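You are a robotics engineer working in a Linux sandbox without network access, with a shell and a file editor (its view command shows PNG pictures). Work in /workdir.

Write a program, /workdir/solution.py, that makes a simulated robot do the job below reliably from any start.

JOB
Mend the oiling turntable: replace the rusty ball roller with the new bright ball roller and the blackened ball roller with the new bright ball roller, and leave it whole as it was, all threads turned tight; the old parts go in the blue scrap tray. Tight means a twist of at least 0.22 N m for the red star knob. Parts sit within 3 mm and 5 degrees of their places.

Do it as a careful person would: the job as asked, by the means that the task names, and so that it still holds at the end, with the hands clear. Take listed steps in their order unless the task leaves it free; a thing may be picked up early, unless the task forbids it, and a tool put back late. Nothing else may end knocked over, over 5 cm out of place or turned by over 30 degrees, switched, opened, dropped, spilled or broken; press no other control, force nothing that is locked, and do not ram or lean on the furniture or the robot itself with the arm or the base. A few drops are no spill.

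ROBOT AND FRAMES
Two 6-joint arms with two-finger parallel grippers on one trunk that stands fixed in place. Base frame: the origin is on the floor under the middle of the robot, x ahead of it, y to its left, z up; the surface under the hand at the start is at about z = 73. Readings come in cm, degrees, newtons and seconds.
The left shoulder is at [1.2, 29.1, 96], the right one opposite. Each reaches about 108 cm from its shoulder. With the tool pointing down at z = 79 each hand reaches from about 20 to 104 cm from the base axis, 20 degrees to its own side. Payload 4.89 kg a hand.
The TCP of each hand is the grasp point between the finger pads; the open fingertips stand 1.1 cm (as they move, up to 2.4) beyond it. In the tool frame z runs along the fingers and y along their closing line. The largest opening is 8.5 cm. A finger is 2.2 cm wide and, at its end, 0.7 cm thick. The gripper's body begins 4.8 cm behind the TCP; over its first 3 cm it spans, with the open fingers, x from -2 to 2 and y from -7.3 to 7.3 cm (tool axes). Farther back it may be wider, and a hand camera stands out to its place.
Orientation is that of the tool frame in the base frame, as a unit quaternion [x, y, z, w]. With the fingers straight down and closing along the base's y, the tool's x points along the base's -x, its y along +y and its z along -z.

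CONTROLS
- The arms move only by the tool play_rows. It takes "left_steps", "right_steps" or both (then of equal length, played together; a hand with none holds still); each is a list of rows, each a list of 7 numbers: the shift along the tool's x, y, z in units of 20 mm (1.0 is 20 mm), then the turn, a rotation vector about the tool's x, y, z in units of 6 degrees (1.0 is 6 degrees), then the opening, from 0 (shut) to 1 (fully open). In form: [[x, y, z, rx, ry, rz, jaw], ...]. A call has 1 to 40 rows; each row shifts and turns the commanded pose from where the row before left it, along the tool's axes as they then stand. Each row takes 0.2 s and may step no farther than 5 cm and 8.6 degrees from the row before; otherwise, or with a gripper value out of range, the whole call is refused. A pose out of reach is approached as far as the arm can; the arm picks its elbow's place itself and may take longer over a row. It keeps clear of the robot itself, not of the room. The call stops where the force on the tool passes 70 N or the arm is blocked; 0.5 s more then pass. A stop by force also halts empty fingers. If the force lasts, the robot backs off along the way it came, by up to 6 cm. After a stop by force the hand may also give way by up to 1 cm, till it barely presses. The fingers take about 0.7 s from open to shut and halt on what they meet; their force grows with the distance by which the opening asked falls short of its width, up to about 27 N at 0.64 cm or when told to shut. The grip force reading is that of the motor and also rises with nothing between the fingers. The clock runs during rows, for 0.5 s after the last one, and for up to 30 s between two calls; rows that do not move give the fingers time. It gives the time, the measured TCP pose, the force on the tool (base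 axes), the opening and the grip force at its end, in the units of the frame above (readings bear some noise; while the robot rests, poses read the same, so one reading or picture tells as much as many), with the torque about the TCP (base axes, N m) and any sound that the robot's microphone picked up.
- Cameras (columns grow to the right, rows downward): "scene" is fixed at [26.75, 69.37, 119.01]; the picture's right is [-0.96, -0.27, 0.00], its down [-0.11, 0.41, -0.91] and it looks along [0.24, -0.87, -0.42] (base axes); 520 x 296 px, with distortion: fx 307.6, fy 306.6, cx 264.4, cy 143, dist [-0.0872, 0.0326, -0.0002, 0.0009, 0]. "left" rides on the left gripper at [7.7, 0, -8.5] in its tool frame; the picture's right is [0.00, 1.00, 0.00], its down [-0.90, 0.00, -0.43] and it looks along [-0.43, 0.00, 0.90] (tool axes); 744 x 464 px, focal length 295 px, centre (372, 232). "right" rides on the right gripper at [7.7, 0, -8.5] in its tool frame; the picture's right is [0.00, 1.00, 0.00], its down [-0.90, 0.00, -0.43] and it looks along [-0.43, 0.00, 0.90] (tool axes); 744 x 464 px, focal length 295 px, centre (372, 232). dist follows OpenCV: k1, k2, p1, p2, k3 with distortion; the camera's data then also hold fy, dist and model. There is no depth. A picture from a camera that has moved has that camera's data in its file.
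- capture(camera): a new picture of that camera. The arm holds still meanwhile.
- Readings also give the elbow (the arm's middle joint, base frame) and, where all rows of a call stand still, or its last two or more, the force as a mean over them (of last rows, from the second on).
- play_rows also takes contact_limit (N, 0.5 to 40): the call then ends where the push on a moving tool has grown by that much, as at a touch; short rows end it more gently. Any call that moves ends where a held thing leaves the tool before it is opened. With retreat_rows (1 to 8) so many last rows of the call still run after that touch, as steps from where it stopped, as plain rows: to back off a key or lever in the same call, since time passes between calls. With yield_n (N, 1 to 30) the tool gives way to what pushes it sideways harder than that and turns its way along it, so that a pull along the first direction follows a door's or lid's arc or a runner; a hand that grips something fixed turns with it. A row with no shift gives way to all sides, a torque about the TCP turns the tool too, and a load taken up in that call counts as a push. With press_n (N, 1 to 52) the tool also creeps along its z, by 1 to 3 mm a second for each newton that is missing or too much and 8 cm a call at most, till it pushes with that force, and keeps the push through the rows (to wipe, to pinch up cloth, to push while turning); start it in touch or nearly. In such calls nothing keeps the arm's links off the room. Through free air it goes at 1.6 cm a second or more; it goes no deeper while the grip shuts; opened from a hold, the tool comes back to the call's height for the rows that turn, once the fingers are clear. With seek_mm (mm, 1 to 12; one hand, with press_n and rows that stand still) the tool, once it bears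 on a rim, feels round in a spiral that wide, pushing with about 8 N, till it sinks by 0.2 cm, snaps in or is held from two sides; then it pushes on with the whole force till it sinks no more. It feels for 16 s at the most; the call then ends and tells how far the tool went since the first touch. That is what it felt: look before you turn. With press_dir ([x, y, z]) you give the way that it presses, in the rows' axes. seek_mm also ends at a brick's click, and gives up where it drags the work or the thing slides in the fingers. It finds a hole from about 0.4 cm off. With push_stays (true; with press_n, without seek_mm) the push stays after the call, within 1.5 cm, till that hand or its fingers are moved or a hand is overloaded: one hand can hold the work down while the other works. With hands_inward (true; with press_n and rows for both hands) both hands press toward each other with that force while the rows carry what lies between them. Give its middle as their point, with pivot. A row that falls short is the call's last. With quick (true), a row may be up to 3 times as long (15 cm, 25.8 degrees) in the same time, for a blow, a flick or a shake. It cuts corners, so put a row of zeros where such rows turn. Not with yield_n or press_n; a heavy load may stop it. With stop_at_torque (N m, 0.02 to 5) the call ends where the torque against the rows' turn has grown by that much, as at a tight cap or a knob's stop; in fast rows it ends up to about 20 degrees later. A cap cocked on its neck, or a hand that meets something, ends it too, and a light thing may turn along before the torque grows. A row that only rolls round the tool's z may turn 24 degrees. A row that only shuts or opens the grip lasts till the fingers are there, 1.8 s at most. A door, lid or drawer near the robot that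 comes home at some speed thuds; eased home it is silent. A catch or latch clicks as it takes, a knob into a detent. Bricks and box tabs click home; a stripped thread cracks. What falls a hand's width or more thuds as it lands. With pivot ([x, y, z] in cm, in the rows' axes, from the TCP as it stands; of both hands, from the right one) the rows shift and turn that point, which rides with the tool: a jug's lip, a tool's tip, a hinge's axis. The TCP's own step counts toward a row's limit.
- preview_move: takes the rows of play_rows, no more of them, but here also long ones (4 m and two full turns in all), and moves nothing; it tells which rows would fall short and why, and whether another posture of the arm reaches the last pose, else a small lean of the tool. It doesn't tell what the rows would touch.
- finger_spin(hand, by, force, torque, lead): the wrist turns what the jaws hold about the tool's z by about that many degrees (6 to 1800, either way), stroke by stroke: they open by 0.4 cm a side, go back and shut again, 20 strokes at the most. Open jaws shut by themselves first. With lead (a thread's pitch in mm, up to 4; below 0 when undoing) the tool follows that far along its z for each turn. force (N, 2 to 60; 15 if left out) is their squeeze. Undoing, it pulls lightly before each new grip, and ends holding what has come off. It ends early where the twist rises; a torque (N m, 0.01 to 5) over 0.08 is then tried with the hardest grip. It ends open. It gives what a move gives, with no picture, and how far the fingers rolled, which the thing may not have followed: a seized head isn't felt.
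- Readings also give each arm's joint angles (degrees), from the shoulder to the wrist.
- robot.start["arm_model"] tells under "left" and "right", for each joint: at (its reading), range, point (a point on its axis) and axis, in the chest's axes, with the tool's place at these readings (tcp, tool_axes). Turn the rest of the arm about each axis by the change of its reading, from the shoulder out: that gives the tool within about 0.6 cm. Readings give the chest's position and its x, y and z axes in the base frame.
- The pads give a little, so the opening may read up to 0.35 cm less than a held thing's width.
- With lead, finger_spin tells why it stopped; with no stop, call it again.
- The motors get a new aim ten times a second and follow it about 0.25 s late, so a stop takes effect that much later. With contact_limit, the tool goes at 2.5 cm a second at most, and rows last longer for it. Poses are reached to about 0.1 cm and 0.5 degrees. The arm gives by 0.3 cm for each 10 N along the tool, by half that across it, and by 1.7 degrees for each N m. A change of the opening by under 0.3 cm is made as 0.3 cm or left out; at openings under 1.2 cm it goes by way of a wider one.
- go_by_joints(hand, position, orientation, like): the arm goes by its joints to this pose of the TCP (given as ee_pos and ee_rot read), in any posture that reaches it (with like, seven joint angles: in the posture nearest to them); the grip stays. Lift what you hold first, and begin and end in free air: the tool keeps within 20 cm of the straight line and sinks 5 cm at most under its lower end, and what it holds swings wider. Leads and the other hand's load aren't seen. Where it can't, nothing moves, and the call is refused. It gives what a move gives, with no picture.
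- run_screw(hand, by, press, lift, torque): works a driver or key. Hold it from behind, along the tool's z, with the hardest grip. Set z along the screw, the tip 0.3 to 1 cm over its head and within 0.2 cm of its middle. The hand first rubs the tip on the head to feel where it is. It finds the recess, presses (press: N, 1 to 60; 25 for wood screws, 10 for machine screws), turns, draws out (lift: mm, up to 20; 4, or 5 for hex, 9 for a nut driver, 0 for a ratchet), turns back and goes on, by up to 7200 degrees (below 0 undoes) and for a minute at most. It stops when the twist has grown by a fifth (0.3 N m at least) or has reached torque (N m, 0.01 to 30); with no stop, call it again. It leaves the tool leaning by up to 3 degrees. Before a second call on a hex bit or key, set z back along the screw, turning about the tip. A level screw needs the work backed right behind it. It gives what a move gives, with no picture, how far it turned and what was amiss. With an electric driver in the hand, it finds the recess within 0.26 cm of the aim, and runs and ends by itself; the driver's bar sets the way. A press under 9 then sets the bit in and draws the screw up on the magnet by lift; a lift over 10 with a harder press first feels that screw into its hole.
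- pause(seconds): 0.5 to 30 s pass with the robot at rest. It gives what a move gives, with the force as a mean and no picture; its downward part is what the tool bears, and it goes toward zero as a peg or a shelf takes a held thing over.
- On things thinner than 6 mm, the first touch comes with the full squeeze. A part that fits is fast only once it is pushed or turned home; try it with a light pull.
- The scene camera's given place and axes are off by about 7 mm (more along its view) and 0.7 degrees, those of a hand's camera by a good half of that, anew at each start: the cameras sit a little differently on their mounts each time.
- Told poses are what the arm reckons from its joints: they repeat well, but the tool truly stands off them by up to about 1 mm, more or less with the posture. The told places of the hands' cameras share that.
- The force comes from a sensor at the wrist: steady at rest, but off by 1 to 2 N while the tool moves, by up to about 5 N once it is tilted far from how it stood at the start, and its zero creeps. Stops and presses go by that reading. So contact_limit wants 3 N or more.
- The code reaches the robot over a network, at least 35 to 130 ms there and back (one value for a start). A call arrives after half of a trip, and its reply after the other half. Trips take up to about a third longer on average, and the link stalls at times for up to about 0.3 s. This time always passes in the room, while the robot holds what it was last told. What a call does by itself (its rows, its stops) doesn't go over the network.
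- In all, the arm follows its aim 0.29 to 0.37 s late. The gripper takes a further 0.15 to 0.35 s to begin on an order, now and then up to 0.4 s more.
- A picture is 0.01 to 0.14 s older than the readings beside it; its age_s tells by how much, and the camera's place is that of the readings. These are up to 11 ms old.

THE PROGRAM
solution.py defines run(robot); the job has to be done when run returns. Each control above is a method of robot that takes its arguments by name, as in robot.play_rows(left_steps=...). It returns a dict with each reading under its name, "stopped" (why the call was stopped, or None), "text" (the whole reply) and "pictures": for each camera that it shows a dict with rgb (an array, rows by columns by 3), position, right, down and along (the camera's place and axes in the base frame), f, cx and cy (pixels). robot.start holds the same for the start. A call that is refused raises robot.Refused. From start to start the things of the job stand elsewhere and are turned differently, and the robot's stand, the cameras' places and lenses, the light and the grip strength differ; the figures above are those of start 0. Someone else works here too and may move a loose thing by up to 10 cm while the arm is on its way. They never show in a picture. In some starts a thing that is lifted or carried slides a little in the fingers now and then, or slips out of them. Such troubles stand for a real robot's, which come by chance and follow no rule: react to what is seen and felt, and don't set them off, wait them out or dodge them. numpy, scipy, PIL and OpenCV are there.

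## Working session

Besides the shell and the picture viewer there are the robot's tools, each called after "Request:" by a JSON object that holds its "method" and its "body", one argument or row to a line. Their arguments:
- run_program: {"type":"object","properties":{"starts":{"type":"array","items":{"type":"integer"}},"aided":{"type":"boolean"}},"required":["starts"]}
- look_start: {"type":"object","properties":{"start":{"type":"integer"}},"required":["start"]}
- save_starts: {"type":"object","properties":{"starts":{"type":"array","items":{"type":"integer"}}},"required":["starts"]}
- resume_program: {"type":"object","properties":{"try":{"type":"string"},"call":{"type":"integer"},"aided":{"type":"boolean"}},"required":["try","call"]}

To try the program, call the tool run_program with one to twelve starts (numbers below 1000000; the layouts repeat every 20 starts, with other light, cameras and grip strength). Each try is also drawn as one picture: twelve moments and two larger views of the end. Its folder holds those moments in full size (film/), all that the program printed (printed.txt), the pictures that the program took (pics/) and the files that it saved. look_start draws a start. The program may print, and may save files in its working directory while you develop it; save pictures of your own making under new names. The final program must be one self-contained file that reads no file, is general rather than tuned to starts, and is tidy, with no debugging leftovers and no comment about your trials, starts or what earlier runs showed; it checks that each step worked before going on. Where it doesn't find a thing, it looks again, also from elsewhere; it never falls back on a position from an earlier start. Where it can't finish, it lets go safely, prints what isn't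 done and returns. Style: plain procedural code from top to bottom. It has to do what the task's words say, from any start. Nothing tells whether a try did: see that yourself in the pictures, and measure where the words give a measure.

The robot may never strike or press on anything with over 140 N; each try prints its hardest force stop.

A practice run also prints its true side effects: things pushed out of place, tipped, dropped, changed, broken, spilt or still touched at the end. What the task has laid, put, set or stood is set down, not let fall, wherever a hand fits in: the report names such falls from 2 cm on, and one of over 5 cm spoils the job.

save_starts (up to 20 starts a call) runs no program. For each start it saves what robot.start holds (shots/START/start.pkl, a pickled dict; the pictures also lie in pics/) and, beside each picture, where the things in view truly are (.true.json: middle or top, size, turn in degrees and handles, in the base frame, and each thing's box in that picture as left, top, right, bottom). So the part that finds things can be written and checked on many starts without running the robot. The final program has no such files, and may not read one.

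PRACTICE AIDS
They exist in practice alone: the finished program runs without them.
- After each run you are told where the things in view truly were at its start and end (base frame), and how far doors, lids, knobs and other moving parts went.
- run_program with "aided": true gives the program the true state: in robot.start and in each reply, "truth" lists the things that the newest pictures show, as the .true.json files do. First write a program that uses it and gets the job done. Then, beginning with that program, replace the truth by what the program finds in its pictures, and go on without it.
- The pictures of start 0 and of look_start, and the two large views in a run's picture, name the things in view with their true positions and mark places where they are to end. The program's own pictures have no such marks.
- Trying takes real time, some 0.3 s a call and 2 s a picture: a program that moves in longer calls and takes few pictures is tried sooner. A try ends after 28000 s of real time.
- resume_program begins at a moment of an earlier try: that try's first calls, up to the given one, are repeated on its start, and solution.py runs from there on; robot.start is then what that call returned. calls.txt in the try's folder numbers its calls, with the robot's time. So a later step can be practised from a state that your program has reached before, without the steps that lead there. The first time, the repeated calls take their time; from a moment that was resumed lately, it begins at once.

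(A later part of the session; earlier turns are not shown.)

Request:
{"method": "run_program", "body": {
  "starts": [40,41,42,43,44,45,46,47,48,49],
  "aided": true
}}

```text
start 40: the program ran to its end; ended at 391 s after 274 calls; force stops 0; side effects: fin brush tipped; fin brush was pushed out of place; picture: runs/018_start40/film.png
truly, at the start (base frame, cm): turntable base middle [53.8, -9.4, 77.6], turned -92.0 degrees; bright ball roller middle [35.0, -33.1, 74.4], turned -126.0 degrees; bright ball roller middle [51.5, -15.7, 75.9], turned -92.0 degrees; bright ball roller middle [41.5, -23.1, 74.4], turned 75.0 degrees; turntable disc middle [53.8, -9.4, 80.8], turned -92.0 degrees; brass bush middle [53.8, -9.4, 78.3], turned -92.0 degrees; wide washer middle [53.8, -9.4, 81.1], turned -92.0 degrees; red star knob middle [53.8, -9.4, 82.4], turned -92.0 degrees; turn scrap top [38.9, 15.9, 73.4], turned -61.0 degrees; wax brush middle [38.5, -39.5, 78.3], turned -90.0 degrees; folded green t-shirt middle [71.8, 48.6, 75.9], turned -89.0 degrees; red stain bottle middle [38.5, -46.7, 77.0], turned -90.0 degrees; yellow duster middle [57.0, -46.4, 75.8], its own corners [[54.4, -43.5, 73.9], [57.6, -54.3, 73.7], [56.2, -43.4, 78.1], [58.3, -37.4, 76.5]], 18% lying open; spare roller holder middle [34.9, -21.0, 73.9], turned -93.0 degrees; blue scrap tray middle [38.9, 15.9, 74.5], turned -61.0 degrees; black stain bottle middle [31.0, -43.1, 77.0], turned -90.0 degrees
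truly, at the end (base frame, cm): turntable base middle [53.8, -9.4, 77.6], turned -92.0 degrees; bright ball roller middle [38.6, -44.4, 74.4], turned -176.0 degrees; bright ball roller middle [51.5, -15.7, 75.9], turned -92.0 degrees; bright ball roller middle [41.5, -23.1, 74.4], turned 75.0 degrees; bright ball roller middle [59.5, -5.6, 75.9], turned -92.0 degrees; bright ball roller middle [52.0, -2.8, 75.9], turned -92.0 degrees; turntable disc middle [59.6, 15.7, 76.5], turned -92.0 degrees; brass bush middle [59.6, 15.6, 75.6], turned -92.0 degrees; wide washer middle [41.6, 2.0, 73.2], turned -102.0 degrees; red star knob middle [54.0, -26.7, 74.0], turned -70.0 degrees; rusty ball roller middle [39.1, 17.1, 74.8], turned -117.0 degrees; blackened ball roller middle [59.2, -13.6, 75.9], turned -92.0 degrees; red stain bottle middle [38.6, -47.6, 77.0], turned -92.0 degrees; wax brush middle [42.6, -45.8, 74.3], turned -159.0 degrees; black stain bottle middle [31.0, -43.1, 77.0], turned -90.0 degrees; cork block middle [38.5, -53.9, 76.5], turned -90.0 degrees
Trying again: the disc met something on its way down.
Trying again: the rusty roller left the fingers.
Trying again: the first new roller left the fingers.
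Stopped because the hand cannot reach the place of the first new roller. Not done: replace the rusty roller; replace the blackened roller; put back the disc; put back the washer; screw the knob tight.
The hand could not be cleared because the hand did not get where it was sent.

start 41: the program ran to its end; ended at 514 s after 390 calls; force stops 0; side effects: fin brush tipped; fin brush was pushed out of place; picture: runs/018_start41/film.png
truly, at the start (base frame, cm): turntable base middle [49.1, -18.5, 77.6], turned -80.0 degrees; bright ball roller middle [28.0, -27.6, 75.0], turned -87.0 degrees; bright ball roller middle [48.2, -25.2, 75.9], turned -80.0 degrees; bright ball roller middle [34.4, -38.7, 74.4], turned -47.0 degrees; turntable disc middle [49.1, -18.5, 80.8], turned -80.0 degrees; brass bush middle [49.1, -18.5, 78.3], turned -80.0 degrees; wide washer middle [49.1, -18.5, 81.1], turned -80.0 degrees; red star knob middle [49.1, -18.5, 82.4], turned -80.0 degrees; turn scrap top [32.0, 12.2, 73.4], turned -66.0 degrees; yellow duster middle [52.0, -51.4, 75.8], its own corners [[49.4, -48.5, 73.9], [52.6, -59.3, 73.7], [51.2, -48.4, 78.1], [53.3, -42.4, 76.5]], 18% lying open; finishing box leaflet middle [74.4, -59.5, 86.3], turned -90.0 degrees; wax brush middle [33.5, -44.5, 78.3], turned -90.0 degrees; red stain bottle middle [33.5, -51.7, 77.0], turned -90.0 degrees; finishing box middle [51.0, -60.5, 75.0], turned -90.0 degrees; pale drawer middle [28.5, -10.0, 77.4], turned -83.0 degrees; black stain bottle middle [26.0, -48.1, 77.0], turned -90.0 degrees
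truly, at the end (base frame, cm): turntable base middle [49.1, -18.5, 77.6], turned -80.0 degrees; bright ball roller middle [28.0, -27.6, 75.0], turned -87.0 degrees; bright ball roller middle [48.2, -25.2, 75.9], turned -80.0 degrees; bright ball roller middle [36.0, -37.9, 74.4], turned -58.0 degrees; bright ball roller middle [53.9, -13.6, 75.9], turned -80.0 degrees; bright ball roller middle [46.0, -12.5, 75.9], turned -80.0 degrees; turntable disc middle [50.3, 3.6, 76.5], turned -80.0 degrees; wide washer middle [37.2, -6.8, 73.2], turned -79.0 degrees; red star knob middle [41.6, -34.0, 74.0], turned -53.0 degrees; rusty ball roller middle [30.8, 15.1, 74.8], turned -75.0 degrees; blackened ball roller middle [55.3, -21.5, 75.9], turned -80.0 degrees; turn scrap top [32.0, 12.2, 73.4], turned -66.0 degrees; black stain bottle middle [26.0, -48.1, 77.0], turned -90.0 degrees; red stain bottle middle [33.5, -51.7, 77.0], turned -90.0 degrees; spare roller holder middle [28.1, -30.4, 73.9], turned -87.0 degrees; wax brush middle [30.7, -49.8, 74.3], turned -33.0 degrees
Trying again: the rusty roller left the fingers.
Trying again: the hand did not get where it was sent.
Trying again: the hand did not get where it was sent.
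Trying again: the hand did not get where it was sent.
Trying again: the hand did not get where it was sent.
Trying again: the hand did not get where it was sent.
Trying again: the hand did not get where it was sent.
Trying again: the hand did not get where it was sent.
Trying again: the hand did not get where it was sent.
Trying again: the hand did not get where it was sent.
Trying again: the hand did not get where it was sent.
Trying again: the hand did not get where it was sent.
Trying again: the first new roller left the fingers.
Stopped because the first new roller could not be brought to its place. Not done: replace the rusty roller; replace the blackened roller; put back the disc; put back the washer; screw the knob tight.

start 42: the program ran to its end; ended at 903 s after 509 calls; force stops 0; side effects: turn rusty was dropped, not set down; picture: runs/018_start42/film.png
truly, at the start (base frame, cm): turntable base middle [52.3, -13.8, 77.6], turned -82.0 degrees; bright ball roller middle [32.5, -18.2, 75.0], turned -98.0 degrees; bright ball roller middle [31.7, -23.7, 75.0], turned -98.0 degrees; turntable disc middle [52.3, -13.8, 80.8], turned -82.0 degrees; brass bush middle [52.3, -13.8, 78.3], turned -82.0 degrees; wide washer middle [52.3, -13.8, 81.1], turned -82.0 degrees; red star knob middle [52.3, -13.8, 82.4], turned -82.0 degrees; turn scrap top [41.4, 16.0, 73.4], turned -73.0 degrees; yellow duster middle [57.0, -41.4, 75.8], its own corners [[54.4, -38.5, 73.9], [57.6, -49.3, 73.7], [56.2, -38.4, 78.1], [58.3, -32.4, 76.5]], 18% lying open; finishing box leaflet middle [79.4, -49.5, 86.3], turned -90.0 degrees; finishing box middle [56.0, -50.5, 75.0], turned -90.0 degrees; turntable leaflet middle [76.7, -0.1, 86.3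], turned -92.0 degrees; blue scrap tray middle [41.4, 16.0, 74.5], turned -73.0 degrees; wax brush middle [38.5, -34.5, 78.3], turned -90.0 degrees; cork block middle [38.5, -48.9, 76.5], turned -90.0 degrees; red stain bottle middle [38.5, -41.7, 77.0], turned -90.0 degrees
truly, at the end (base frame, cm): turntable base middle [52.3, -13.8, 77.6], turned -82.0 degrees; bright ball roller middle [32.3, -18.3, 75.0], turned -101.0 degrees; bright ball roller middle [51.2, -20.5, 75.9], turned -82.0 degrees; bright ball roller middle [39.0, 34.0, 74.4], turned -8.0 degrees; bright ball roller middle [57.2, -9.1, 75.9], turned -82.0 degrees; bright ball roller middle [49.3, -7.7, 75.9], turned -82.0 degrees; turntable disc middle [56.5, 24.9, 76.5], turned -82.0 degrees; brass bush middle [56.5, 24.9, 75.6], turned -82.0 degrees; wide washer middle [54.4, 4.5, 73.2], turned -130.0 degrees; red star knob middle [44.9, 2.1, 74.0], turned -98.0 degrees; rusty ball roller middle [37.9, 14.7, 74.8], turned -176.0 degrees; blackened ball roller middle [58.4, -17.0, 75.9], turned -82.0 degrees; turn scrap top [40.8, 15.9, 73.4], turned -74.0 degrees; blue scrap tray middle [40.8, 15.9, 74.5], turned -74.0 degrees; green t-shirt middle [38.2, 57.3, 77.4], its own corners (two of the hem, then the upper outer ends) [[28.8, 56.5, 73.4], [39.2, 59.2, 73.2], [30.1, 44.4, 74.2], [31.3, 63.2, 73.1]], the middle of its top edge [49.2, 54.1, 73.4], 12% lying open; pale drawer middle [33.5, 0.0, 77.4], turned -83.0 degrees
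Trying again: the rusty roller left the fingers.
Trying again: the first new roller left the fingers.
Trying again: the first new roller left the fingers.
Trying again: the fingers did not close on the first new roller.
Trying again: the first new roller left the fingers.
Trying again: the first new roller left the fingers.
Stopped because the first new roller could not be brought to its place. Not done: replace the rusty roller; replace the blackened roller; put back the disc; put back the washer; screw the knob tight.

start 43: the program ran to its end; ended at 887 s after 505 calls; force stops 0; side effects: none; picture: runs/018_start43/film.png
truly, at the start (base frame, cm): turntable base middle [55.7, -9.1, 77.6], turned -85.0 degrees; bright ball roller middle [32.0, -35.9, 74.4], turned 171.0 degrees; bright ball roller middle [38.9, -32.2, 75.0], turned -82.0 degrees; turntable disc middle [55.7, -9.1, 80.8], turned -85.0 degrees; brass bush middle [55.7, -9.1, 78.3], turned -85.0 degrees; wide washer middle [55.7, -9.1, 81.1], turned -85.0 degrees; red star knob middle [55.7, -9.1, 82.4], turned -85.0 degrees; turn scrap top [34.6, 7.4, 73.4], turned -71.0 degrees; yellow duster middle [57.0, -51.4, 75.8], its own corners [[54.4, -48.5, 73.9], [57.6, -59.3, 73.7], [56.2, -48.4, 78.1], [58.3, -42.4, 76.5]], 18% lying open; turntable leaflet middle [78.7, -13.0, 86.3], turned -93.0 degrees; finishing box leaflet middle [79.4, -59.5, 86.3], turned -90.0 degrees; wax brush middle [38.5, -44.5, 78.3], turned -90.0 degrees; spare roller holder middle [38.5, -29.4, 73.9], turned -82.0 degrees; red stain bottle middle [38.5, -51.7, 77.0], turned -90.0 degrees; finishing box middle [56.0, -60.5, 75.0], turned -90.0 degrees; blue scrap tray middle [34.6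, 7.4, 74.5], turned -71.0 degrees
truly, at the end (base frame, cm): turntable base middle [55.7, -9.1, 77.6], turned -84.0 degrees; bright ball roller middle [32.0, -35.9, 74.4], turned 171.0 degrees; bright ball roller middle [54.3, -15.7, 75.9], turned -85.0 degrees; bright ball roller middle [41.7, 24.4, 74.4], turned -99.0 degrees; bright ball roller middle [60.8, -4.6, 75.9], turned -84.0 degrees; bright ball roller middle [53.0, -2.9, 75.9], turned -85.0 degrees; turntable disc middle [58.4, 13.2, 76.5], turned -85.0 degrees; brass bush middle [58.4, 13.3, 75.6], turned -85.0 degrees; wide washer middle [47.6, -23.6, 73.2], turned -24.0 degrees; red star knob middle [55.7, -26.4, 74.0], turned -114.0 degrees; rusty ball roller middle [34.7, 8.3, 74.8], turned -145.0 degrees; blackened ball roller middle [61.6, -12.5, 75.9], turned -84.0 degrees; turn scrap top [34.7, 7.4, 73.4], turned -71.0 degrees; turntable leaflet middle [78.7, -13.0, 86.3], turned -93.0 degrees; folded green t-shirt middle [71.8, 43.6, 75.9], turned -89.0 degrees; folded green t-shirt middle [73.6, 44.1, 73.9], turned -91.0 degrees
Trying again: the rusty roller left the fingers.
Trying again: the first new roller left the fingers.
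Stopped because the first new roller is nowhere to be seen. Not done: replace the rusty roller; replace the blackened roller; put back the disc; put back the washer; screw the knob tight.

start 44: the program ran to its end; ended at 896 s after 533 calls; force stops 0; side effects: fin brush tipped; fin brush was pushed out of place; picture: runs/018_start44/film.png
truly, at the start (base frame, cm): turntable base middle [54.6, -24.4, 77.6], turned -82.0 degrees; bright ball roller middle [36.2, -36.7, 74.4], turned -95.0 degrees; bright ball roller middle [35.6, -27.9, 75.0], turned -80.0 degrees; turntable disc middle [54.6, -24.4, 80.8], turned -82.0 degrees; brass bush middle [54.6, -24.4, 78.3], turned -82.0 degrees; wide washer middle [54.6, -24.4, 81.1], turned -82.0 degrees; red star knob middle [54.6, -24.4, 82.4], turned -82.0 degrees; turn scrap top [44.6, 3.3, 73.4], turned -146.0 degrees; turntable leaflet middle [78.6, -10.1, 86.3], turned -94.0 degrees; wax brush middle [38.5, -44.5, 78.3], turned -90.0 degrees; red stain bottle middle [38.5, -51.7, 77.0], turned -90.0 degrees; cork block middle [38.5, -58.9, 76.5], turned -90.0 degrees; yellow oil bottle middle [38.5, -66.1, 77.8], turned -90.0 degrees; yellow duster middle [57.0, -51.4, 75.8], its own corners [[54.4, -48.5, 73.9], [57.6, -59.3, 73.7], [56.2, -48.4, 78.1], [58.3, -42.4, 76.5]], 18% lying open; blue scrap tray middle [44.6, 3.3, 74.5], turned -146.0 degrees; brown wax stick middle [31.0, -55.3, 76.8], turned -90.0 degrees
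truly, at the end (base frame, cm): turntable base middle [54.6, -24.4, 77.6], turned -82.0 degrees; bright ball roller middle [36.5, -44.7, 74.4], turned 100.0 degrees; bright ball roller middle [53.4, -31.1, 75.9], turned -82.0 degrees; bright ball roller middle [35.4, 16.8, 74.4], turned 8.0 degrees; bright ball roller middle [59.5, -19.7, 75.9], turned -82.0 degrees; bright ball roller middle [51.6, -18.3, 75.9], turned -82.0 degrees; turntable disc middle [59.6, 17.2, 76.5], turned -82.0 degrees; brass bush middle [59.6, 17.2, 75.6], turned -82.0 degrees; wide washer middle [43.3, -11.6, 73.2], turned 128.0 degrees; red star knob middle [54.4, -7.2, 74.0], turned -47.0 degrees; rusty ball roller middle [45.2, 4.2, 74.8], turned -99.0 degrees; blackened ball roller middle [60.6, -27.6, 75.9], turned -82.0 degrees; turn scrap top [44.6, 3.3, 73.4], turned -146.0 degrees; blue scrap tray middle [44.6, 3.3, 74.5], turned -146.0 degrees; pale drawer middle [33.5, -9.8, 77.4], turned -84.0 degrees; green t-shirt middle [38.2, 47.3, 77.4], its own corners (two of the hem, then the upper outer ends) [[28.8, 46.5, 73.4], [39.2, 49.2, 73.2], [30.1, 34.4, 74.2], [31.3, 53.2, 73.1]], the middle of its top edge [49.2, 44.1, 73.4], 12% lying open
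Trying again: the rusty roller left the fingers.
Trying again: the first new roller left the fingers.
Trying again: the first new roller left the fingers.
Trying again: the hand did not get where it was sent.
Trying again: the fingers did not close on the first new roller.
Trying again: the fingers did not close on the first new roller.
Stopped because the first new roller could not be brought to its place. Not done: replace the rusty roller; replace the blackened roller; put back the disc; put back the washer; screw the knob tight.

start 45: the program ran to its end; ended at 652 s after 445 calls; force stops 0; side effects: none; picture: runs/018_start45/film.png
truly, at the start (base frame, cm): turntable base middle [50.8, -12.0, 77.6], turned -86.0 degrees; bright ball roller middle [34.4, -19.0, 74.4], turned -9.0 degrees; bright ball roller middle [49.2, -18.6, 75.9], turned -86.0 degrees; bright ball roller middle [34.8, -11.0, 74.4], turned -142.0 degrees; turntable disc middle [50.8, -12.0, 80.8], turned -86.0 degrees; brass bush middle [50.8, -12.0, 78.3], turned -86.0 degrees; wide washer middle [50.8, -12.0, 81.1], turned -86.0 degrees; red star knob middle [50.8, -12.0, 82.4], turned -86.0 degrees; finishing box leaflet middle [74.4, -44.5, 86.3], turned -90.0 degrees; yellow duster middle [52.0, -36.4, 75.8], its own corners [[49.4, -33.5, 73.9], [52.6, -44.3, 73.7], [51.2, -33.4, 78.1], [53.3, -27.4, 76.5]], 18% lying open; turntable leaflet middle [74.2, 2.4, 86.3], turned -93.0 degrees; wax brush middle [33.5, -29.5, 78.3], turned -90.0 degrees; finishing box middle [51.0, -45.5, 75.0], turned -90.0 degrees; red stain bottle middle [33.5, -36.7, 77.0], turned -90.0 degrees; cork block middle [33.5, -43.9, 76.5], turned -90.0 degrees; blue scrap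 tray middle [34.8, 26.9, 74.5], turned -65.0 degrees
truly, at the end (base frame, cm): turntable base middle [50.9, -12.0, 77.6], turned -86.0 degrees; bright ball roller middle [55.5, 28.3, 74.4], turned 142.0 degrees; bright ball roller middle [49.2, -18.6, 75.9], turned -86.0 degrees; bright ball roller middle [34.8, -11.0, 74.4], turned -142.0 degrees; bright ball roller middle [56.1, -7.6, 75.9], turned -86.0 degrees; bright ball roller middle [48.3, -5.7, 75.9], turned -86.0 degrees; turntable disc middle [47.7, 9.6, 76.5], turned -86.0 degrees; brass bush middle [47.6, 9.6, 75.6], turned -87.0 degrees; wide washer middle [28.0, -6.1, 73.2], turned -116.0 degrees; red star knob middle [36.4, -2.5, 74.0], turned 16.0 degrees; rusty ball roller middle [36.2, 23.6, 74.8], turned 133.0 degrees; blackened ball roller middle [56.6, -15.6, 75.9], turned -86.0 degrees; turn scrap top [35.1, 26.3, 73.4], turned -65.0 degrees; blue scrap tray middle [35.1, 26.3, 74.5], turned -65.0 degrees; turntable leaflet middle [74.2, 2.4, 86.3], turned -93.0 degrees; folded green t-shirt middle [66.8, 58.6, 75.9], turned -89.0 degrees
Trying again: the rusty roller left the fingers.
Trying again: the first new roller left the fingers.
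Trying again: a finger met something beside the first new roller.
Trying again: a finger met something beside the first new roller.
Stopped because the first new roller could not be brought to its place. Not done: replace the rusty roller; replace the blackened roller; put back the disc; put back the washer; screw the knob tight.

start 46: the program ran to its end; ended at 733 s after 490 calls; force stops 0; side effects: none; picture: runs/018_start46/film.png
truly, at the start (base frame, cm): turntable base middle [46.8, -24.3, 77.6], turned -96.0 degrees; bright ball roller middle [30.6, -26.1, 75.0], turned -98.0 degrees; bright ball roller middle [29.9, -31.6, 75.0], turned -98.0 degrees; turntable disc middle [46.8, -24.3, 80.8], turned -96.0 degrees; brass bush middle [46.8, -24.3, 78.3], turned -96.0 degrees; wide washer middle [46.8, -24.3, 81.1], turned -96.0 degrees; red star knob middle [46.8, -24.3, 82.4], turned -96.0 degrees; turn scrap top [33.0, 11.0, 73.4], turned -76.0 degrees; wax brush middle [33.5, -44.5, 78.3], turned -90.0 degrees; red stain bottle middle [33.5, -51.7, 77.0], turned -90.0 degrees; cork block middle [33.5, -58.9, 76.5], turned -90.0 degrees; yellow oil bottle middle [33.5, -66.1, 77.8], turned -90.0 degrees; yellow duster middle [52.0, -51.4, 75.8], its own corners [[49.4, -48.5, 73.9], [52.6, -59.3, 73.7], [51.2, -48.4, 78.1], [53.3, -42.4, 76.5]], 18% lying open; brown wax stick middle [26.0, -55.3, 76.8], turned -90.0 degrees; black stain bottle middle [26.0, -48.1, 77.0], turned -90.0 degrees; cream wax stick middle [26.0, -62.5, 76.8], turned -90.0 degrees
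truly, at the end (base frame, cm): turntable base middle [46.8, -24.3, 77.6], turned -96.0 degrees; bright ball roller middle [30.7, -26.1, 75.0], turned -97.0 degrees; bright ball roller middle [44.0, -30.5, 75.9], turned -96.0 degrees; bright ball roller middle [49.2, 16.9, 74.4], turned 94.0 degrees; bright ball roller middle [52.7, -20.9, 75.9], turned -96.0 degrees; bright ball roller middle [45.4, -17.7, 75.9], turned -96.0 degrees; turntable disc middle [52.9, -3.2, 76.5], turned -96.0 degrees; brass bush middle [52.9, -3.2, 75.6], turned -97.0 degrees; wide washer middle [36.1, -2.4, 73.2], turned -107.0 degrees; red star knob middle [37.3, -11.2, 74.0], turned 125.0 degrees; rusty ball roller middle [32.7, 14.4, 74.8], turned -85.0 degrees; blackened ball roller middle [51.8, -28.9, 75.9], turned -96.0 degrees; turn scrap top [33.0, 11.0, 73.4], turned -76.0 degrees; blue scrap tray middle [33.0, 11.0, 74.5], turned -76.0 degrees; pale drawer middle [28.5, -10.0, 77.4], turned -83.0 degrees; folded green t-shirt middle [66.8, 43.6, 75.9], turned -89.0 degrees
Trying again: the rusty roller left the fingers.
Trying again: the first new roller left the fingers.
Trying again: the first new roller left the fingers.
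Stopped because the first new roller could not be brought to its place. Not done: replace the rusty roller; replace the blackened roller; put back the disc; put back the washer; screw the knob tight.

start 47: the program ran to its end; ended at 789 s after 533 calls; force stops 0; side effects: none; picture: runs/018_start47/film.png
truly, at the start (base frame, cm): turntable base middle [49.2, -10.7, 77.6], turned -77.0 degrees; bright ball roller middle [29.6, -15.1, 75.0], turned -83.0 degrees; bright ball roller middle [27.5, -25.2, 74.4], turned -88.0 degrees; turntable disc middle [49.2, -10.7, 80.8], turned -77.0 degrees; wide washer middle [49.2, -10.7, 81.1], turned -77.0 degrees; red star knob middle [49.2, -10.7, 82.4], turned -77.0 degrees; turntable leaflet middle [72.5, -4.5, 86.3], turned -90.0 degrees; yellow duster middle [52.0, -41.4, 75.8], its own corners [[49.4, -38.5, 73.9], [52.6, -49.3, 73.7], [51.2, -38.5, 78.1], [53.3, -32.4, 76.5]], 18% lying open; wax brush middle [33.5, -34.5, 78.3], turned -90.0 degrees; red stain bottle middle [33.5, -41.7, 77.0], turned -90.0 degrees; pale drawer middle [28.5, 0.0, 77.4], turned -83.0 degrees; finishing box leaflet middle [74.4, -49.5, 86.3], turned -90.0 degrees; cork block middle [33.5, -48.9, 76.5], turned -90.0 degrees; black stain bottle middle [26.0, -38.1, 77.0], turned -90.0 degrees; spare roller holder middle [30.0, -17.9, 73.9], turned -83.0 degrees; blue scrap tray middle [29.1, 18.6, 74.5], turned -115.0 degrees
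truly, at the end (base frame, cm): turntable base middle [49.2, -10.7, 77.6], turned -77.0 degrees; bright ball roller middle [44.1, 31.0, 74.4], turned -126.0 degrees; bright ball roller middle [48.6, -17.5, 75.9], turned -77.0 degrees; bright ball roller middle [27.5, -25.2, 74.4], turned -88.0 degrees; bright ball roller middle [53.6, -5.6, 75.9], turned -77.0 degrees; bright ball roller middle [45.7, -4.9, 75.9], turned -77.0 degrees; turntable disc middle [44.9, 10.7, 76.5], turned -78.0 degrees; brass bush middle [44.9, 10.8, 75.6], turned -78.0 degrees; wide washer middle [58.1, 22.4, 73.2], turned -32.0 degrees; red star knob middle [40.0, -24.8, 74.0], turned -12.0 degrees; rusty ball roller middle [29.8, 21.8, 74.8], turned -16.0 degrees; blackened ball roller middle [55.4, -13.4, 75.9], turned -77.0 degrees; turn scrap top [29.1, 18.6, 73.4], turned -115.0 degrees; blue scrap tray middle [29.1, 18.6, 74.5], turned -115.0 degrees; green t-shirt middle [33.2, 57.3, 77.4], its own corners (two of the hem, then the upper outer ends) [[23.8, 56.5, 73.4], [34.2, 59.2, 73.2], [25.1, 44.4, 74.2], [26.3, 63.2, 73.1]], the middle of its top edge [44.2, 54.1, 73.4], 12% lying open; folded green t-shirt middle [66.9, 53.6, 75.9], turned -89.0 degrees
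Trying again: the rusty roller left the fingers.
Trying again: the first new roller left the fingers.
Trying again: the first new roller left the fingers.
Trying again: a finger met something beside the first new roller.
Trying again: a finger met something beside the first new roller.
Trying again: a finger met something beside the first new roller.
Trying again: a finger met something beside the first new roller.
Trying again: a finger met something beside the first new roller.
Trying again: the fingers did not close on the first new roller.
Stopped because the first new roller could not be brought to its place. Not done: replace the rusty roller; replace the blackened roller; put back the disc; put back the washer; screw the knob tight.

start 48: the program ran to its end; ended at 728 s after 479 calls; force stops 0; side effects: none; picture: runs/018_start48/film.png
truly, at the start (base frame, cm): turntable base middle [48.9, 1.3, 77.6], turned -102.0 degrees; bright ball roller middle [31.5, -13.8, 75.0], turned -86.0 degrees; bright ball roller middle [45.6, -4.6, 75.9], turned -102.0 degrees; bright ball roller middle [31.9, -19.4, 75.0], turned -86.0 degrees; turntable disc middle [48.9, 1.3, 80.8], turned -102.0 degrees; brass bush middle [48.9, 1.3, 78.3], turned -102.0 degrees; wide washer middle [48.9, 1.3, 81.1], turned -102.0 degrees; red star knob middle [48.9, 1.3, 82.4], turned -102.0 degrees; turn scrap top [37.1, 22.9, 73.4], turned -114.0 degrees; folded green t-shirt middle [66.9, 58.6, 75.9], turned -89.0 degrees; yellow duster middle [52.0, -36.4, 75.8], its own corners [[49.4, -33.5, 73.9], [52.6, -44.3, 73.7], [51.2, -33.5, 78.1], [53.3, -27.4, 76.5]], 18% lying open; wax brush middle [33.5, -29.5, 78.3], turned -90.0 degrees; folded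 green t-shirt middle [68.6, 59.1, 73.9], turned -91.0 degrees; spare roller holder middle [31.7, -16.6, 73.9], turned -86.0 degrees; red stain bottle middle [33.5, -36.7, 77.0], turned -90.0 degrees; finishing box leaflet middle [74.4, -44.5, 86.3], turned -90.0 degrees
truly, at the end (base frame, cm): turntable base middle [48.9, 1.3, 77.6], turned -101.0 degrees; bright ball roller middle [33.0, -3.9, 74.4], turned -14.0 degrees; bright ball roller middle [45.6, -4.6, 75.9], turned -101.0 degrees; bright ball roller middle [31.9, -19.4, 75.0], turned -86.0 degrees; bright ball roller middle [55.1, 4.2, 75.9], turned -101.0 degrees; bright ball roller middle [48.1, 8.1, 75.9], turned -101.0 degrees; turntable disc middle [54.4, 32.8, 76.5], turned -101.0 degrees; brass bush middle [54.4, 32.8, 75.6], turned -101.0 degrees; wide washer middle [58.4, -13.5, 73.2], turned -174.0 degrees; red star knob middle [48.8, -16.0, 74.0], turned -97.0 degrees; rusty ball roller middle [37.4, 23.7, 74.8], turned 174.0 degrees; blackened ball roller middle [53.5, -3.7, 75.9], turned -101.0 degrees; turn scrap top [37.1, 22.9, 73.4], turned -114.0 degrees; pale drawer middle [28.5, 5.0, 77.4], turned -83.0 degrees; spare roller holder middle [31.7, -16.6, 73.9], turned -86.0 degrees; wax brush middle [33.5, -29.5, 78.3], turned -90.0 degrees
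Trying again: the rusty roller left the fingers.
Trying again: the first new roller left the fingers.
Trying again: the first new roller left the fingers.
Stopped because the first new roller could not be brought to its place. Not done: replace the rusty roller; replace the blackened roller; put back the disc; put back the washer; screw the knob tight.

start 49: the program ran to its end; ended at 969 s after 559 calls; force stops 0; side effects: none; picture: runs/018_start49/film.png
truly, at the start (base frame, cm): turntable base middle [53.7, -10.5, 77.6], turned -84.0 degrees; bright ball roller middle [37.2, -27.3, 75.0], turned -77.0 degrees; bright ball roller middle [52.2, -17.2, 75.9], turned -84.0 degrees; bright ball roller middle [31.6, -30.4, 74.4], turned -45.0 degrees; turntable disc middle [53.7, -10.5, 80.8], turned -84.0 degrees; brass bush middle [53.7, -10.5, 78.3], turned -84.0 degrees; wide washer middle [53.7, -10.5, 81.1], turned -84.0 degrees; red star knob middle [53.7, -10.5, 82.4], turned -84.0 degrees; rusty ball roller middle [46.9, -11.2, 75.9], turned -84.0 degrees; turntable leaflet middle [75.8, -9.7, 86.3], turned -90.0 degrees; blue scrap tray middle [40.7, 18.3, 74.5], turned -100.0 degrees; pale drawer middle [33.5, -5.0, 77.4], turned -83.0 degrees; yellow duster middle [57.0, -46.4, 75.8], its own corners [[54.4, -43.5, 73.9], [57.6, -54.3, 73.7], [56.2, -43.4, 78.1], [58.3, -37.4, 76.5]], 18% lying open; finishing box leaflet middle [79.4, -54.5, 86.3], turned -90.0 degrees; wax brush middle [38.5, -39.5, 78.3], turned -90.0 degrees; red stain bottle middle [38.5, -46.7, 77.0], turned -90.0 degrees
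truly, at the end (base frame, cm): turntable base middle [53.6, -10.5, 77.6], turned -85.0 degrees; bright ball roller middle [38.0, -12.4, 74.4], turned -109.0 degrees; bright ball roller middle [52.1, -17.1, 75.9], turned -85.0 degrees; bright ball roller middle [31.6, -30.4, 74.4], turned -45.0 degrees; bright ball roller middle [58.7, -6.0, 75.9], turned -85.0 degrees; bright ball roller middle [50.9, -4.2, 75.9], turned -85.0 degrees; turntable disc middle [58.8, 21.2, 76.5], turned -85.0 degrees; brass bush middle [58.8, 21.2, 75.6], turned -85.0 degrees; wide washer middle [43.1, 3.5, 73.2], turned -84.0 degrees; red star knob middle [51.1, -27.6, 74.0], turned -63.0 degrees; rusty ball roller middle [41.0, 20.5, 74.8], turned -10.0 degrees; blackened ball roller middle [59.4, -13.9, 75.9], turned -85.0 degrees; turn scrap top [40.7, 18.3, 73.4], turned -100.0 degrees; pale drawer middle [33.5, -5.0, 77.4], turned -83.0 degrees; spare roller holder middle [37.8, -30.0, 73.9], turned -77.0 degrees; wax brush middle [38.5, -39.5, 78.3], turned -90.0 degrees
Trying again: the rusty roller left the fingers.
Trying again: the rusty roller left the fingers.
Trying again: the first new roller left the fingers.
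Trying again: a finger met something beside the first new roller.
Trying again: the fingers did not close on the first new roller.
Trying again: a finger met something beside the first new roller.
Stopped because the first new roller could not be brought to its place. Not done: replace the rusty roller; replace the blackened roller; put back the disc; put back the washer; screw the knob tight.
```

```bash
cd /workdir; f(){ awk '/replace the rusty/{p=1} p' runs/018_start$1/log.txt | grep -vE "pocket|measure|tray|carried|BASE" | cut -c1-${2:-210}; }; f 48 | head -70
```

```text
 253.7 #174 ===== replace the rusty roller real 437
 257.1 #178    spot rusty roller [42.16  2.6   1.5 ] score 0.9
 257.1 #178 FOUND rusty roller [42.22  2.59  1.36]  T [42.2, 2.7, 75.9] y-101.0 t0
 260.8 #183 attitude rusty roller 0.0 0.0 room 2.32
 270.1 #189 closed rusty roller p [42.23  2.55  5.12] F [0.4, 0.2, 1.8] Tz 0.01 gap 2.71 gf 42.3 J7 32.6 
 270.1 #190 HOLD rusty roller score 0.76 fixed [-0.09 -0.08 -0.  ] 0.91 loose [-0.11 -0.    0.05] -1.53 0.91 offset [-0.11 -0.01  3.75] T [-0.07  0.04  3.67] t0 
 272.8 #192 DROPPING rusty roller p [42.53  2.24  8.89] F [-0.4, -0.7, -0.1] Tz 0.0 gap 2.71 gf 43.3 J7 33.4 
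 275.3 #194 MISHAP the rusty roller left the fingers p [42.49  2.22 11.92] F [-0.2, -0.6, 1.0] Tz 0.01 gap 0.0 gf 32.5 J7 33.0 
 281.6 #200    spot rusty roller [41.85  3.34  0.6 ] score 0.51
 281.6 #200    rough [(0.64, [41.8, 2.8, 3.8])] fine [(0.8, [41.72, 2.91, 3.8], [-0.33, 0.25, 0.91])]
 281.6 #200 FOUND rusty roller [41.72  2.91  2.09] [-0.33  0.25  0.91] T [41.9, 2.9, 76.6] y-107.0 t28
 287.9 #205 attitude rusty roller -37.77 0.0 room 2.13
 300.1 #211 closed rusty roller p [41.78  2.91  5.69] F [0.9, 1.2, 1.8] Tz 0.03 gap 2.81 gf 42.2 J7 -5.0 
 306.4 #215 attitude rusty roller -120.0 0.0 room 1.47
 313.3 #220 set down rusty roller 0.22 p [38.06 24.86  4.22] F [0.2, -0.7, 2.5] Tz 0.02 gap 2.81 gf 43.2 J7 -113.5 stopped in row 9 (left hand): the force on the tool changed by as much
 314.8 #221 let go rusty roller [38.04 24.89  0.62] p [38.05 24.86  4.22] F [-0.2, -0.6, 1.1] Tz 0.01 gap 4.15 gf 0.0 J7 -113.5 
 321.8 #227    spot rusty roller [37.4  23.69  0.32] score 0.95
 321.8 #227 FOUND rusty roller [37.4  23.67  0.3 ]  T [37.4, 23.7, 74.8] y174.0 t0
 330.1 #235    spot first new roller [ 31.45 -13.9    0.6 ] score 0.81
 330.1 #235 FOUND first new roller [ 31.44 -13.87   0.52]  T [31.5, -13.8, 75.0] y-86.0 t0
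 330.1 #236 attitude first new roller 0.0 0.0 room 1.15
 338.1 #242 closed first new roller p [ 31.49 -13.9    4.26] F [0.1, -0.7, 1.2] Tz 0.02 gap 2.81 gf 42.8 J7 52.6 
 338.1 #243 HOLD first new roller score 0.65 fixed [-0.1  -0.03 -0.  ] 0.66 loose [-0.17 -0.02  0.28] 0.23 0.65 offset [-0.06  0.01  3.74] T [-0.06  0.08  3.73] t0 
 342.9 #246 DROPPING first new roller p [ 32.95 -11.24   9.65] F [-0.2, -1.2, 0.4] Tz 0.08 gap 2.81 gf 43.0 J7 54.7 
 346.1 #248 MISHAP the first new roller left the fingers p [ 33.01 -11.24  12.66] F [-0.6, -0.3, 0.9] Tz 0.0 gap 0.0 gf 33.6 J7 50.4 
 352.0 #254    spot first new roller [34.13 -9.32  0.  ] score 0.08
 352.0 #254    rough [(0.26, [34.4, -13.7, 2.3])] fine [(0.29, [34.35, -14.16, 1.95], [0.94, -0.21, 0.25])]
 357.6 #258    spot first new roller [ 37.85 -11.8    0.  ] score 0.54
 362.4 #262    spot first new roller [ 37.93 -11.8    0.  ] score 0.51
 362.4 #262    rough [(0.68, [38.2, -11.7, 1.1])] fine [(0.82, [38.3, -11.66, 0.92], [0.36, 0.25, -0.9])]
 362.4 #262 FOUND first new roller [ 38.3  -11.66  -0.78] [ 0.36  0.25 -0.9 ] T [38.2, -11.7, 74.4] y-118.0 t154
 362.4 #263 attitude first new roller 35.38 -45.0 room 1.9
 376.6 #269 closed first new roller p [ 39.46 -10.88   2.44] F [-0.5, 0.9, 3.3] Tz 0.01 gap 2.88 gf 43.3 J7 57.2 
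 379.9 #271 spot first new roller [32.8 -4. ] free 6.71
 383.6 #274 attitude first new roller 0.0 -45.0 room 2.97
 391.6 #278 set down first new roller -0.8 p [34.23 -4.1   2.43] F [1.6, 0.9, 1.1] Tz 0.11 gap 2.88 gf 42.8 J7 25.0 stopped in row 10 (left hand): the force on the tool changed by as muc
 392.9 #279 let go first new roller [32.84 -4.06 -0.8 ] p [34.23 -4.1   2.43] F [1.2, 0.6, 0.6] Tz 0.07 gap 4.2 gf 0.0 J7 25.0 
 398.5 #284    spot first new roller None score 0.0
 398.5 #284    rough [(0.69, [32.5, -4.3, 1.1])] fine [(0.81, [32.64, -4.07, 1.28], [0.36, -0.03, -0.93])]
 398.5 #284 FOUND first new roller [32.64 -4.07 -0.43] [ 0.36 -0.03 -0.93] T [32.6, -4.0, 74.4] y-154.0 t153
 398.5 #285 attitude first new roller -4.74 -45.0 room 3.12
 411.5 #290 closed first new roller p [33.97 -4.16  2.57] F [0.8, 1.0, 1.4] Tz 0.13 gap 2.81 gf 42.4 J7 21.9 
 415.0 #292 spot first new roller [32.8 -4. ] free 6.71
 417.9 #295 attitude first new roller 0.0 -45.0 room 2.97
 424.7 #298 set down first new roller -0.41 p [34.17 -3.97  2.61] F [0.2, 1.3, 0.8] Tz 0.17 gap 2.81 gf 43.2 J7 25.4 stopped in row 10 (left hand): the force on the tool changed by as muc
 426.0 #299 let go first new roller [32.85 -3.99 -0.41] p [34.17 -3.97  2.61] F [-0.1, 1.7, 0.5] Tz 0.19 gap 4.15 gf 0.0 J7 25.4 
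 431.7 #304    spot first new roller [32.61 -3.99 -0.11] score 0.56
 431.7 #304    rough [(0.72, [32.9, -4.0, 1.1])] fine [(0.83, [32.8, -3.97, 1.45], [0.36, -0.03, -0.93])]
 431.7 #304 FOUND first new roller [32.8  -3.97 -0.26] [ 0.36 -0.03 -0.93] T [32.9, -3.9, 74.4] y-148.0 t153
 431.7 #305 attitude first new roller -4.74 -45.0 room 2.96
 445.2 #310 closed first new roller p [34.04 -4.09  2.67] F [0.1, 1.7, 1.1] Tz 0.2 gap 2.71 gf 42.9 J7 22.1 
 448.7 #312 spot first new roller [32.8 -4. ] free 6.71
 451.6 #315 attitude first new roller 0.0 -45.0 room 2.97
 458.7 #318 set down first new roller -0.24 p [33.98 -4.06  2.7 ] F [-0.2, 0.4, 1.9] Tz 0.07 gap 2.71 gf 42.8 J7 25.7 stopped in row 10 (left hand): the force on the tool changed by as muc
 460.2 #319 let go first new roller [32.75 -4.03 -0.24] p [33.98 -4.05  2.7 ] F [-0.2, 0.0, 0.4] Tz 0.02 gap 4.24 gf 0.1 J7 25.7 
 466.0 #324    spot first new roller [32.43 -4.19  0.36] score 0.54
 466.0 #324    rough [(0.69, [32.8, -4.1, 1.1])] fine [(0.84, [32.91, -3.99, 0.92], [0.39, 0.11, -0.92])]
 466.0 #324 FOUND first new roller [32.91 -3.99 -0.78] [ 0.39  0.11 -0.92] T [32.8, -4.0, 74.4] y-143.0 t153
 466.0 #325 attitude first new roller 15.32 -45.0 room 2.08
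 479.4 #330 closed first new roller p [34.39 -3.59  2.44] F [0.7, 2.2, 4.5] Tz 0.01 gap 2.83 gf 42.7 J7 35.3 
 482.7 #332 spot first new roller [32.8 -4. ] free 6.71
 485.8 #335 attitude first new roller 0.0 -45.0 room 2.97
 492.9 #338 set down first new roller -0.79 p [34.37 -4.03  2.43] F [0.7, 0.3, 0.2] Tz 0.08 gap 2.83 gf 43.1 J7 24.8 stopped in row 11 (left hand): the force on the tool changed by as muc
 494.4 #339 let go first new roller [32.84 -4.04 -0.79] p [34.36 -4.03  2.43] F [0.5, 0.7, -0.1] Tz 0.11 gap 4.2 gf 0.0 J7 24.8 
 500.0 #344    spot first new roller [32.52 -3.96 -0.19] score 0.56
 500.0 #344    rough [(0.69, [32.6, -4.0, 1.1])] fine [(0.8, [32.69, -3.95, 1.28], [0.36, -0.03, -0.93])]
 500.0 #344 FOUND first new roller [32.69 -3.95 -0.43] [ 0.36 -0.03 -0.93] T [32.7, -3.9, 74.4] y-158.0 t153
 500.0 #345 attitude first new roller -4.74 -45.0 room 3.08
 513.0 #350 closed first new roller p [33.96 -4.06  2.59] F [0.8, -0.4, 0.4] Tz -0.03 gap 2.83 gf 42.6 J7 22.0 
 516.5 #352 spot first new roller [32.8 -4. ] free 6.71
```

```bash
cd /workdir; grep -B8 -A3 "MISHAP the disc" runs/018_start40/log.txt | cut -c1-220
```

```text
 212.4 #147 FOUND disc [53.84 -9.35  4.27]  T [53.8, -9.4, 80.8] y-92.0 t0
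 212.4 #148 attitude disc -30.0 0.0 room 1.68
 215.6 #151    measure (9.5, 1.14) [53.84 -9.36  4.27] moved [ 0. -0.  0.] score 0.7 share 0.76
 222.3 #155 closed disc p [53.85 -9.3   7.74] F [-1.1, 1.0, 1.7] Tz 0.06 gap 4.36 gf 33.1 J7 6.1 
 222.3 #156 HOLD disc score 0.5 fixed [ 0.01  0.05 -0.  ] 0.48 loose [-0.    0.   -0.04] -0.33 0.6 offset [-0.01 -0.01  3.47] T [-0.05 -0.01  3.43] t0 
 228.1 #158 carried disc p [58.46 13.23 15.38] F [0.4, 0.5, -2.7] Tz 0.01 gap 4.36 gf 33.4 J7 -14.4 
 229.0 #160 HOLD disc score 0.54 fixed [-0.01 -0.01  0.  ] 0.41 loose [-0.   -0.01 -0.04] -0.48 0.59 offset [-0.01 -0.02  3.47] T [-0.03  0.04  3.34] t0 
 233.2 #162 set down disc 1.71 p [58.38 13.08  5.18] F [-1.2, 0.5, -2.5] Tz 0.01 gap 4.36 gf 33.5 J7 -14.1 stopped in row 7 (left hand): the force on the tool changed by as much
 233.2 #162 MISHAP the disc met something on its way down p [58.38 13.08  5.18] F [-1.2, 0.5, -2.5] Tz 0.01 gap 4.36 gf 33.5 J7 -14.1 stopped in row 7 (left hand): the force on the tool changed by as much
 233.2 #162 spot disc [59.6 15.6] free 13.49
 236.2 #164 carried disc p [59.63 15.58 10.39] F [-0.2, 0.3, -2.0] Tz -0.02 gap 4.36 gf 33.9 J7 -16.5 
 241.8 #167 set down disc -0.03 p [59.58 15.66  3.44] F [-0.7, 1.0, -1.8] Tz 0.01 gap 4.36 gf 33.3 J7 -16.9 stopped in row 13 (left hand): the force on the tool changed by as muc
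```

```bash
cd /workdir; f(){ awk '/replace the rusty/{p=1} p' runs/018_start$1/log.txt | grep -vE "pocket|measure|tray|carried|BASE|rough|   spot" | cut -c1-${2:-190}; }; f 40 420| grep -A30 "FOUND first" | head -24; echo; f 41 420| grep -A30 "FOUND first" | head -9; f 41 | tail -12; echo; f 44 | grep -A40 "FOUND first" | head -24
```

```text
 329.7 #238 FOUND first new roller [ 34.97 -33.11  -0.12]  T [35.0, -33.1, 74.4] y-126.0 t0
 329.7 #239 attitude first new roller -80.0 0.0 room 1.57
 339.2 #246 closed first new roller p [ 34.99 -33.22   3.67] F [0.0, 0.6, 1.2] Tz 0.03 gap 2.79 gf 34.1 J7 -20.5 
 339.2 #247 HOLD first new roller score 0.45 fixed [-0.04 -0.02 -0.  ] 0.72 loose [-0.07 -0.01  0.12] 0.09 0.69 offset [ 0.03 -0.01  3.79] T [0.09 0.01 3.67] t0 
 342.2 #249 DROPPING first new roller p [ 35.44 -32.95  10.98] F [-1.1, 1.0, -0.4] Tz 0.01 gap 2.79 gf 33.5 J7 -21.3 
 345.3 #251 MISHAP the first new roller left the fingers p [ 35.45 -32.95  14.05] F [-0.6, 0.8, -0.1] Tz 0.0 gap 0.0 gf 27.5 J7 -21.4 
 385.8 #266 FOUND first new roller [ 38.5  -44.79   0.09] [ 0.03 -0.99  0.12] T [38.6, -44.4, 74.4] y-176.0 t90
 385.8 #272 GAVE UP the hand cannot reach the place of the first new roller
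 391.1 #274 SHORT [ 41.02 -41.92  24.  ] clock: 391.1 | left_ee_pos: [40.92, -41.61, 91.58] | left_ee_rot: [0.001, 1.0, -0.006, 0.001] | left_force: [-1.1, 0.9, 1.2] | left_torque: [-0.11, -0.16, -0.02] | left_finger_gap: 8.52 | left_gripper_force: 0.1 | left_joint angles: [58.7, 75.5, 0.0, 1.1, 77.3, 89.7, 58.7] | left_elbow: [26.81, 6.5, 106.6] | left hand out of reach, approached as far as the arm can: row 2 (row 
 391.1 #274 END real 646

 385.8 #276 FOUND first new roller [ 34.34 -38.69  -0.1 ]  T [34.4, -38.7, 74.4] y-47.0 t0
 385.8 #277 attitude first new roller 10.0 0.0 room 0.0
 390.3 #280 SHORT [ 34.34 -38.69   7.15] clock: 390.3 | left_ee_pos: [34.53, -38.89, 81.08] | left_ee_rot: [-0.089, 0.996, -0.022, 0.0] | left_force: [0.2, 0.9, 1.8] | left_torque: [-0.2, 0.05, 0.01] | left_finger_gap: 4.39 | left_gripper_force: 0.0 | left_joint angles: [61.3, 59.5, 0.0, 49.4, 111.2, 89.0, 71.5] | left_elbow: [23.01, 9.51, 117.59] | right_ee_pos: [33.97, -19.97, 145.04] | right_ee_rot: [0.0, 1.0, 0.0
 390.3 #280 MISHAP the hand did not get where it was sent p [ 34.53 -38.89   8.1 ] F [0.2, 0.9, 1.8] Tz 0.01 gap 4.39 gf 0.0 J7 71.5 stopped in row 1 (left hand): the force on the tool changed by as much
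 395.6 #285 FOUND first new roller [ 34.34 -38.7   -0.06]  T [34.4, -38.7, 74.4] y-47.0 t0
 395.6 #286 attitude first new roller 10.0 0.0 room 0.0
 400.1 #289 SHORT [ 34.34 -38.7    7.19] clock: 400.1 | left_ee_pos: [34.49, -38.92, 81.08] | left_ee_rot: [-0.09, 0.996, -0.021, -0.001] | left_force: [0.3, 0.2, 1.8] | left_torque: [-0.09, 0.06, 0.01] | left_finger_gap: 4.45 | left_gripper_force: 0.3 | left_joint angles: [61.3, 59.6, 0.0, 49.2, 111.0, 88.9, 71.6] | left_elbow: [23.01, 9.5, 117.51] | right_ee_pos: [33.98, -19.96, 145.04] | right_ee_rot: [0.0, 1.0, 0
 400.1 #289 MISHAP the hand did not get where it was sent p [ 34.49 -38.92   8.1 ] F [0.3, 0.2, 1.8] Tz 0.01 gap 4.45 gf 0.3 J7 71.6 stopped in row 1 (left hand): the force on the tool changed by as much
 405.4 #294 FOUND first new roller [ 34.33 -38.7   -0.02]  T [34.4, -38.7, 74.4] y-47.0 t0
 479.4 #361 MISHAP the hand did not get where it was sent p [ 34.54 -39.     8.12] F [0.1, 0.7, 3.6] Tz 0.0 gap 4.39 gf 0.3 J7 71.5 stopped in row 1 (left hand): the force on the tool change
 484.7 #366 FOUND first new roller [ 34.35 -38.7    0.01]  T [34.4, -38.7, 74.4] y-47.0 t0
 484.7 #367 attitude first new roller 10.0 0.0 room 0.0
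 489.2 #370 SHORT [ 34.35 -38.7    7.26] clock: 489.2 | left_ee_pos: [34.54, -38.9, 81.12] | left_ee_rot: [-0.087, 0.996, -0.012, -0.002] | left_force: [0.3, 0.6, 2.6] | left_torque: [-0.16,
 489.2 #370 MISHAP the hand did not get where it was sent p [ 34.54 -38.9    8.14] F [0.3, 0.6, 2.6] Tz 0.0 gap 4.39 gf 0.5 J7 71.4 stopped in row 1 (left hand): the force on the tool change
 494.6 #375 FOUND first new roller [ 34.34 -38.69  -0.06]  T [34.4, -38.7, 74.4] y-47.0 t0
 494.6 #376 attitude first new roller 10.0 0.0 room 0.0
 503.3 #382 closed first new roller p [ 34.36 -38.58   3.71] F [-0.1, 0.6, 0.5] Tz 0.01 gap 2.75 gf 32.9 J7 71.3 
 503.3 #383 HOLD first new roller score 0.54 fixed [-0.07  0.12  0.  ] 0.76 loose [-0.21  0.01  0.15] -2.64 0.75 offset [-0.06 -0.    3.77] T [-0.06 -0.04  3.66] t0 
 506.3 #385 DROPPING first new roller p [ 34.4  -38.34   8.21] F [-0.2, -0.7, -0.9] Tz 0.03 gap 2.75 gf 33.2 J7 74.2 
 509.7 #387 MISHAP the first new roller left the fingers p [ 34.43 -38.35  11.18] F [0.2, 0.2, -0.1] Tz 0.0 gap 0.0 gf 25.5 J7 71.4 
 514.0 #390 END real 791

 335.1 #236 FOUND first new roller [ 35.58 -27.87   0.49]  T [35.6, -27.9, 75.0] y-80.0 t0
 335.1 #237 attitude first new roller -80.0 0.0 room 1.13
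 344.2 #244 closed first new roller p [ 35.51 -27.87   4.23] F [-0.4, -0.1, 0.5] Tz 0.02 gap 2.79 gf 31.0 J7 -23.4 
 344.2 #245 HOLD first new roller score 0.59 fixed [-0.05 -0.09  0.  ] 0.72 loose [-0.25  0.01  0.14] -3.16 0.75 offset [-0.09 -0.02  3.74] T [-0.04 -0.03  3.61] t0 
 347.6 #247 DROPPING first new roller p [ 35.57 -28.18  12.85] F [-0.4, -0.4, -1.6] Tz -0.04 gap 2.79 gf 30.6 J7 -20.5 
 350.9 #249 MISHAP the first new roller left the fingers p [ 35.63 -28.23  15.88] F [-0.5, -0.2, 0.2] Tz -0.01 gap 0.0 gf 22.9 J7 -22.9 
 367.9 #263 FOUND first new roller [ 35.96 -38.81  -0.15]  T [35.9, -38.8, 74.4] y-92.0 t0
 367.9 #264 attitude first new roller -80.0 0.0 room 0.56
 378.4 #272 closed first new roller p [ 35.91 -38.82   3.62] F [0.2, 0.2, 0.3] Tz 0.01 gap 2.73 gf 30.9 J7 -19.1 
 378.4 #273 HOLD first new roller score 0.47 fixed [-0.03 -0.04 -0.  ] 0.62 loose [-0.15  0.    0.19] -0.34 0.74 offset [-0.08 -0.01  3.77] T [2.61 4.11 3.63] t75 
 381.4 #275 DROPPING first new roller p [ 35.86 -38.26   7.88] F [0.6, 0.2, 0.8] Tz 0.0 gap 2.73 gf 30.3 J7 -20.5 
 384.1 #277 MISHAP the first new roller left the fingers p [ 35.88 -38.32  10.92] F [0.5, -0.5, -0.2] Tz 0.0 gap 0.0 gf 24.0 J7 -19.6 
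 391.7 #284 FOUND first new roller [ 38.86 -35.62  -0.71] [-0.67  0.26 -0.69] T [39.5, -35.5, 74.4] y7.0 t75
 391.7 #285 attitude first new roller -201.34 -45.0 room 0.34
 407.7 #291 closed first new roller p [ 37.61 -35.36   2.52] F [0.0, -0.2, 2.6] Tz 0.02 gap 2.99 gf 31.1 J7 -143.9 
 411.1 #293 spot first new roller [35.6 16.8] free 10.98
 420.5 #296 SHORT [35.6  16.8  15.67] clock: 420.5 | left_ee_pos: [35.61, 13.31, 88.62] | left_ee_rot: [0.984, -0.18, 0.001, -0.002] | left_force: [0.0, -0.3, -0.2] | left_torque: [0.04, 0.0
 420.5 #296 MISHAP the hand did not get where it was sent p [35.61 13.31 15.61] F [0.0, -0.3, -0.2] Tz 0.0 gap 3.04 gf 31.0 J7 -175.4 
 420.5 #296 spot first new roller [ 43.2 -34.4] free 5.38
 426.5 #298 attitude first new roller 50.0 -45.0 room 2.45
 436.9 #302 set down first new roller -0.72 p [ 43.89 -33.34   2.51] F [0.6, 0.2, 3.1] Tz 0.01 gap 3.04 gf 30.9 J7 92.9 stopped in row 11 (left hand): the force on the tool changed by as muc
 438.0 #303 let go first new roller [ 43.22 -34.44  -0.72] p [ 43.89 -33.34   2.51] F [0.7, -0.5, 2.5] Tz -0.07 gap 4.2 gf 0.2 J7 92.9 
 446.8 #310 FOUND first new roller [ 42.61 -34.09  -0.43] [ 0.16  0.97 -0.18] T [42.8, -34.8, 74.4] y-101.0 t75
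 446.8 #311 attitude first new roller -99.4 33.0 room 1.82
```

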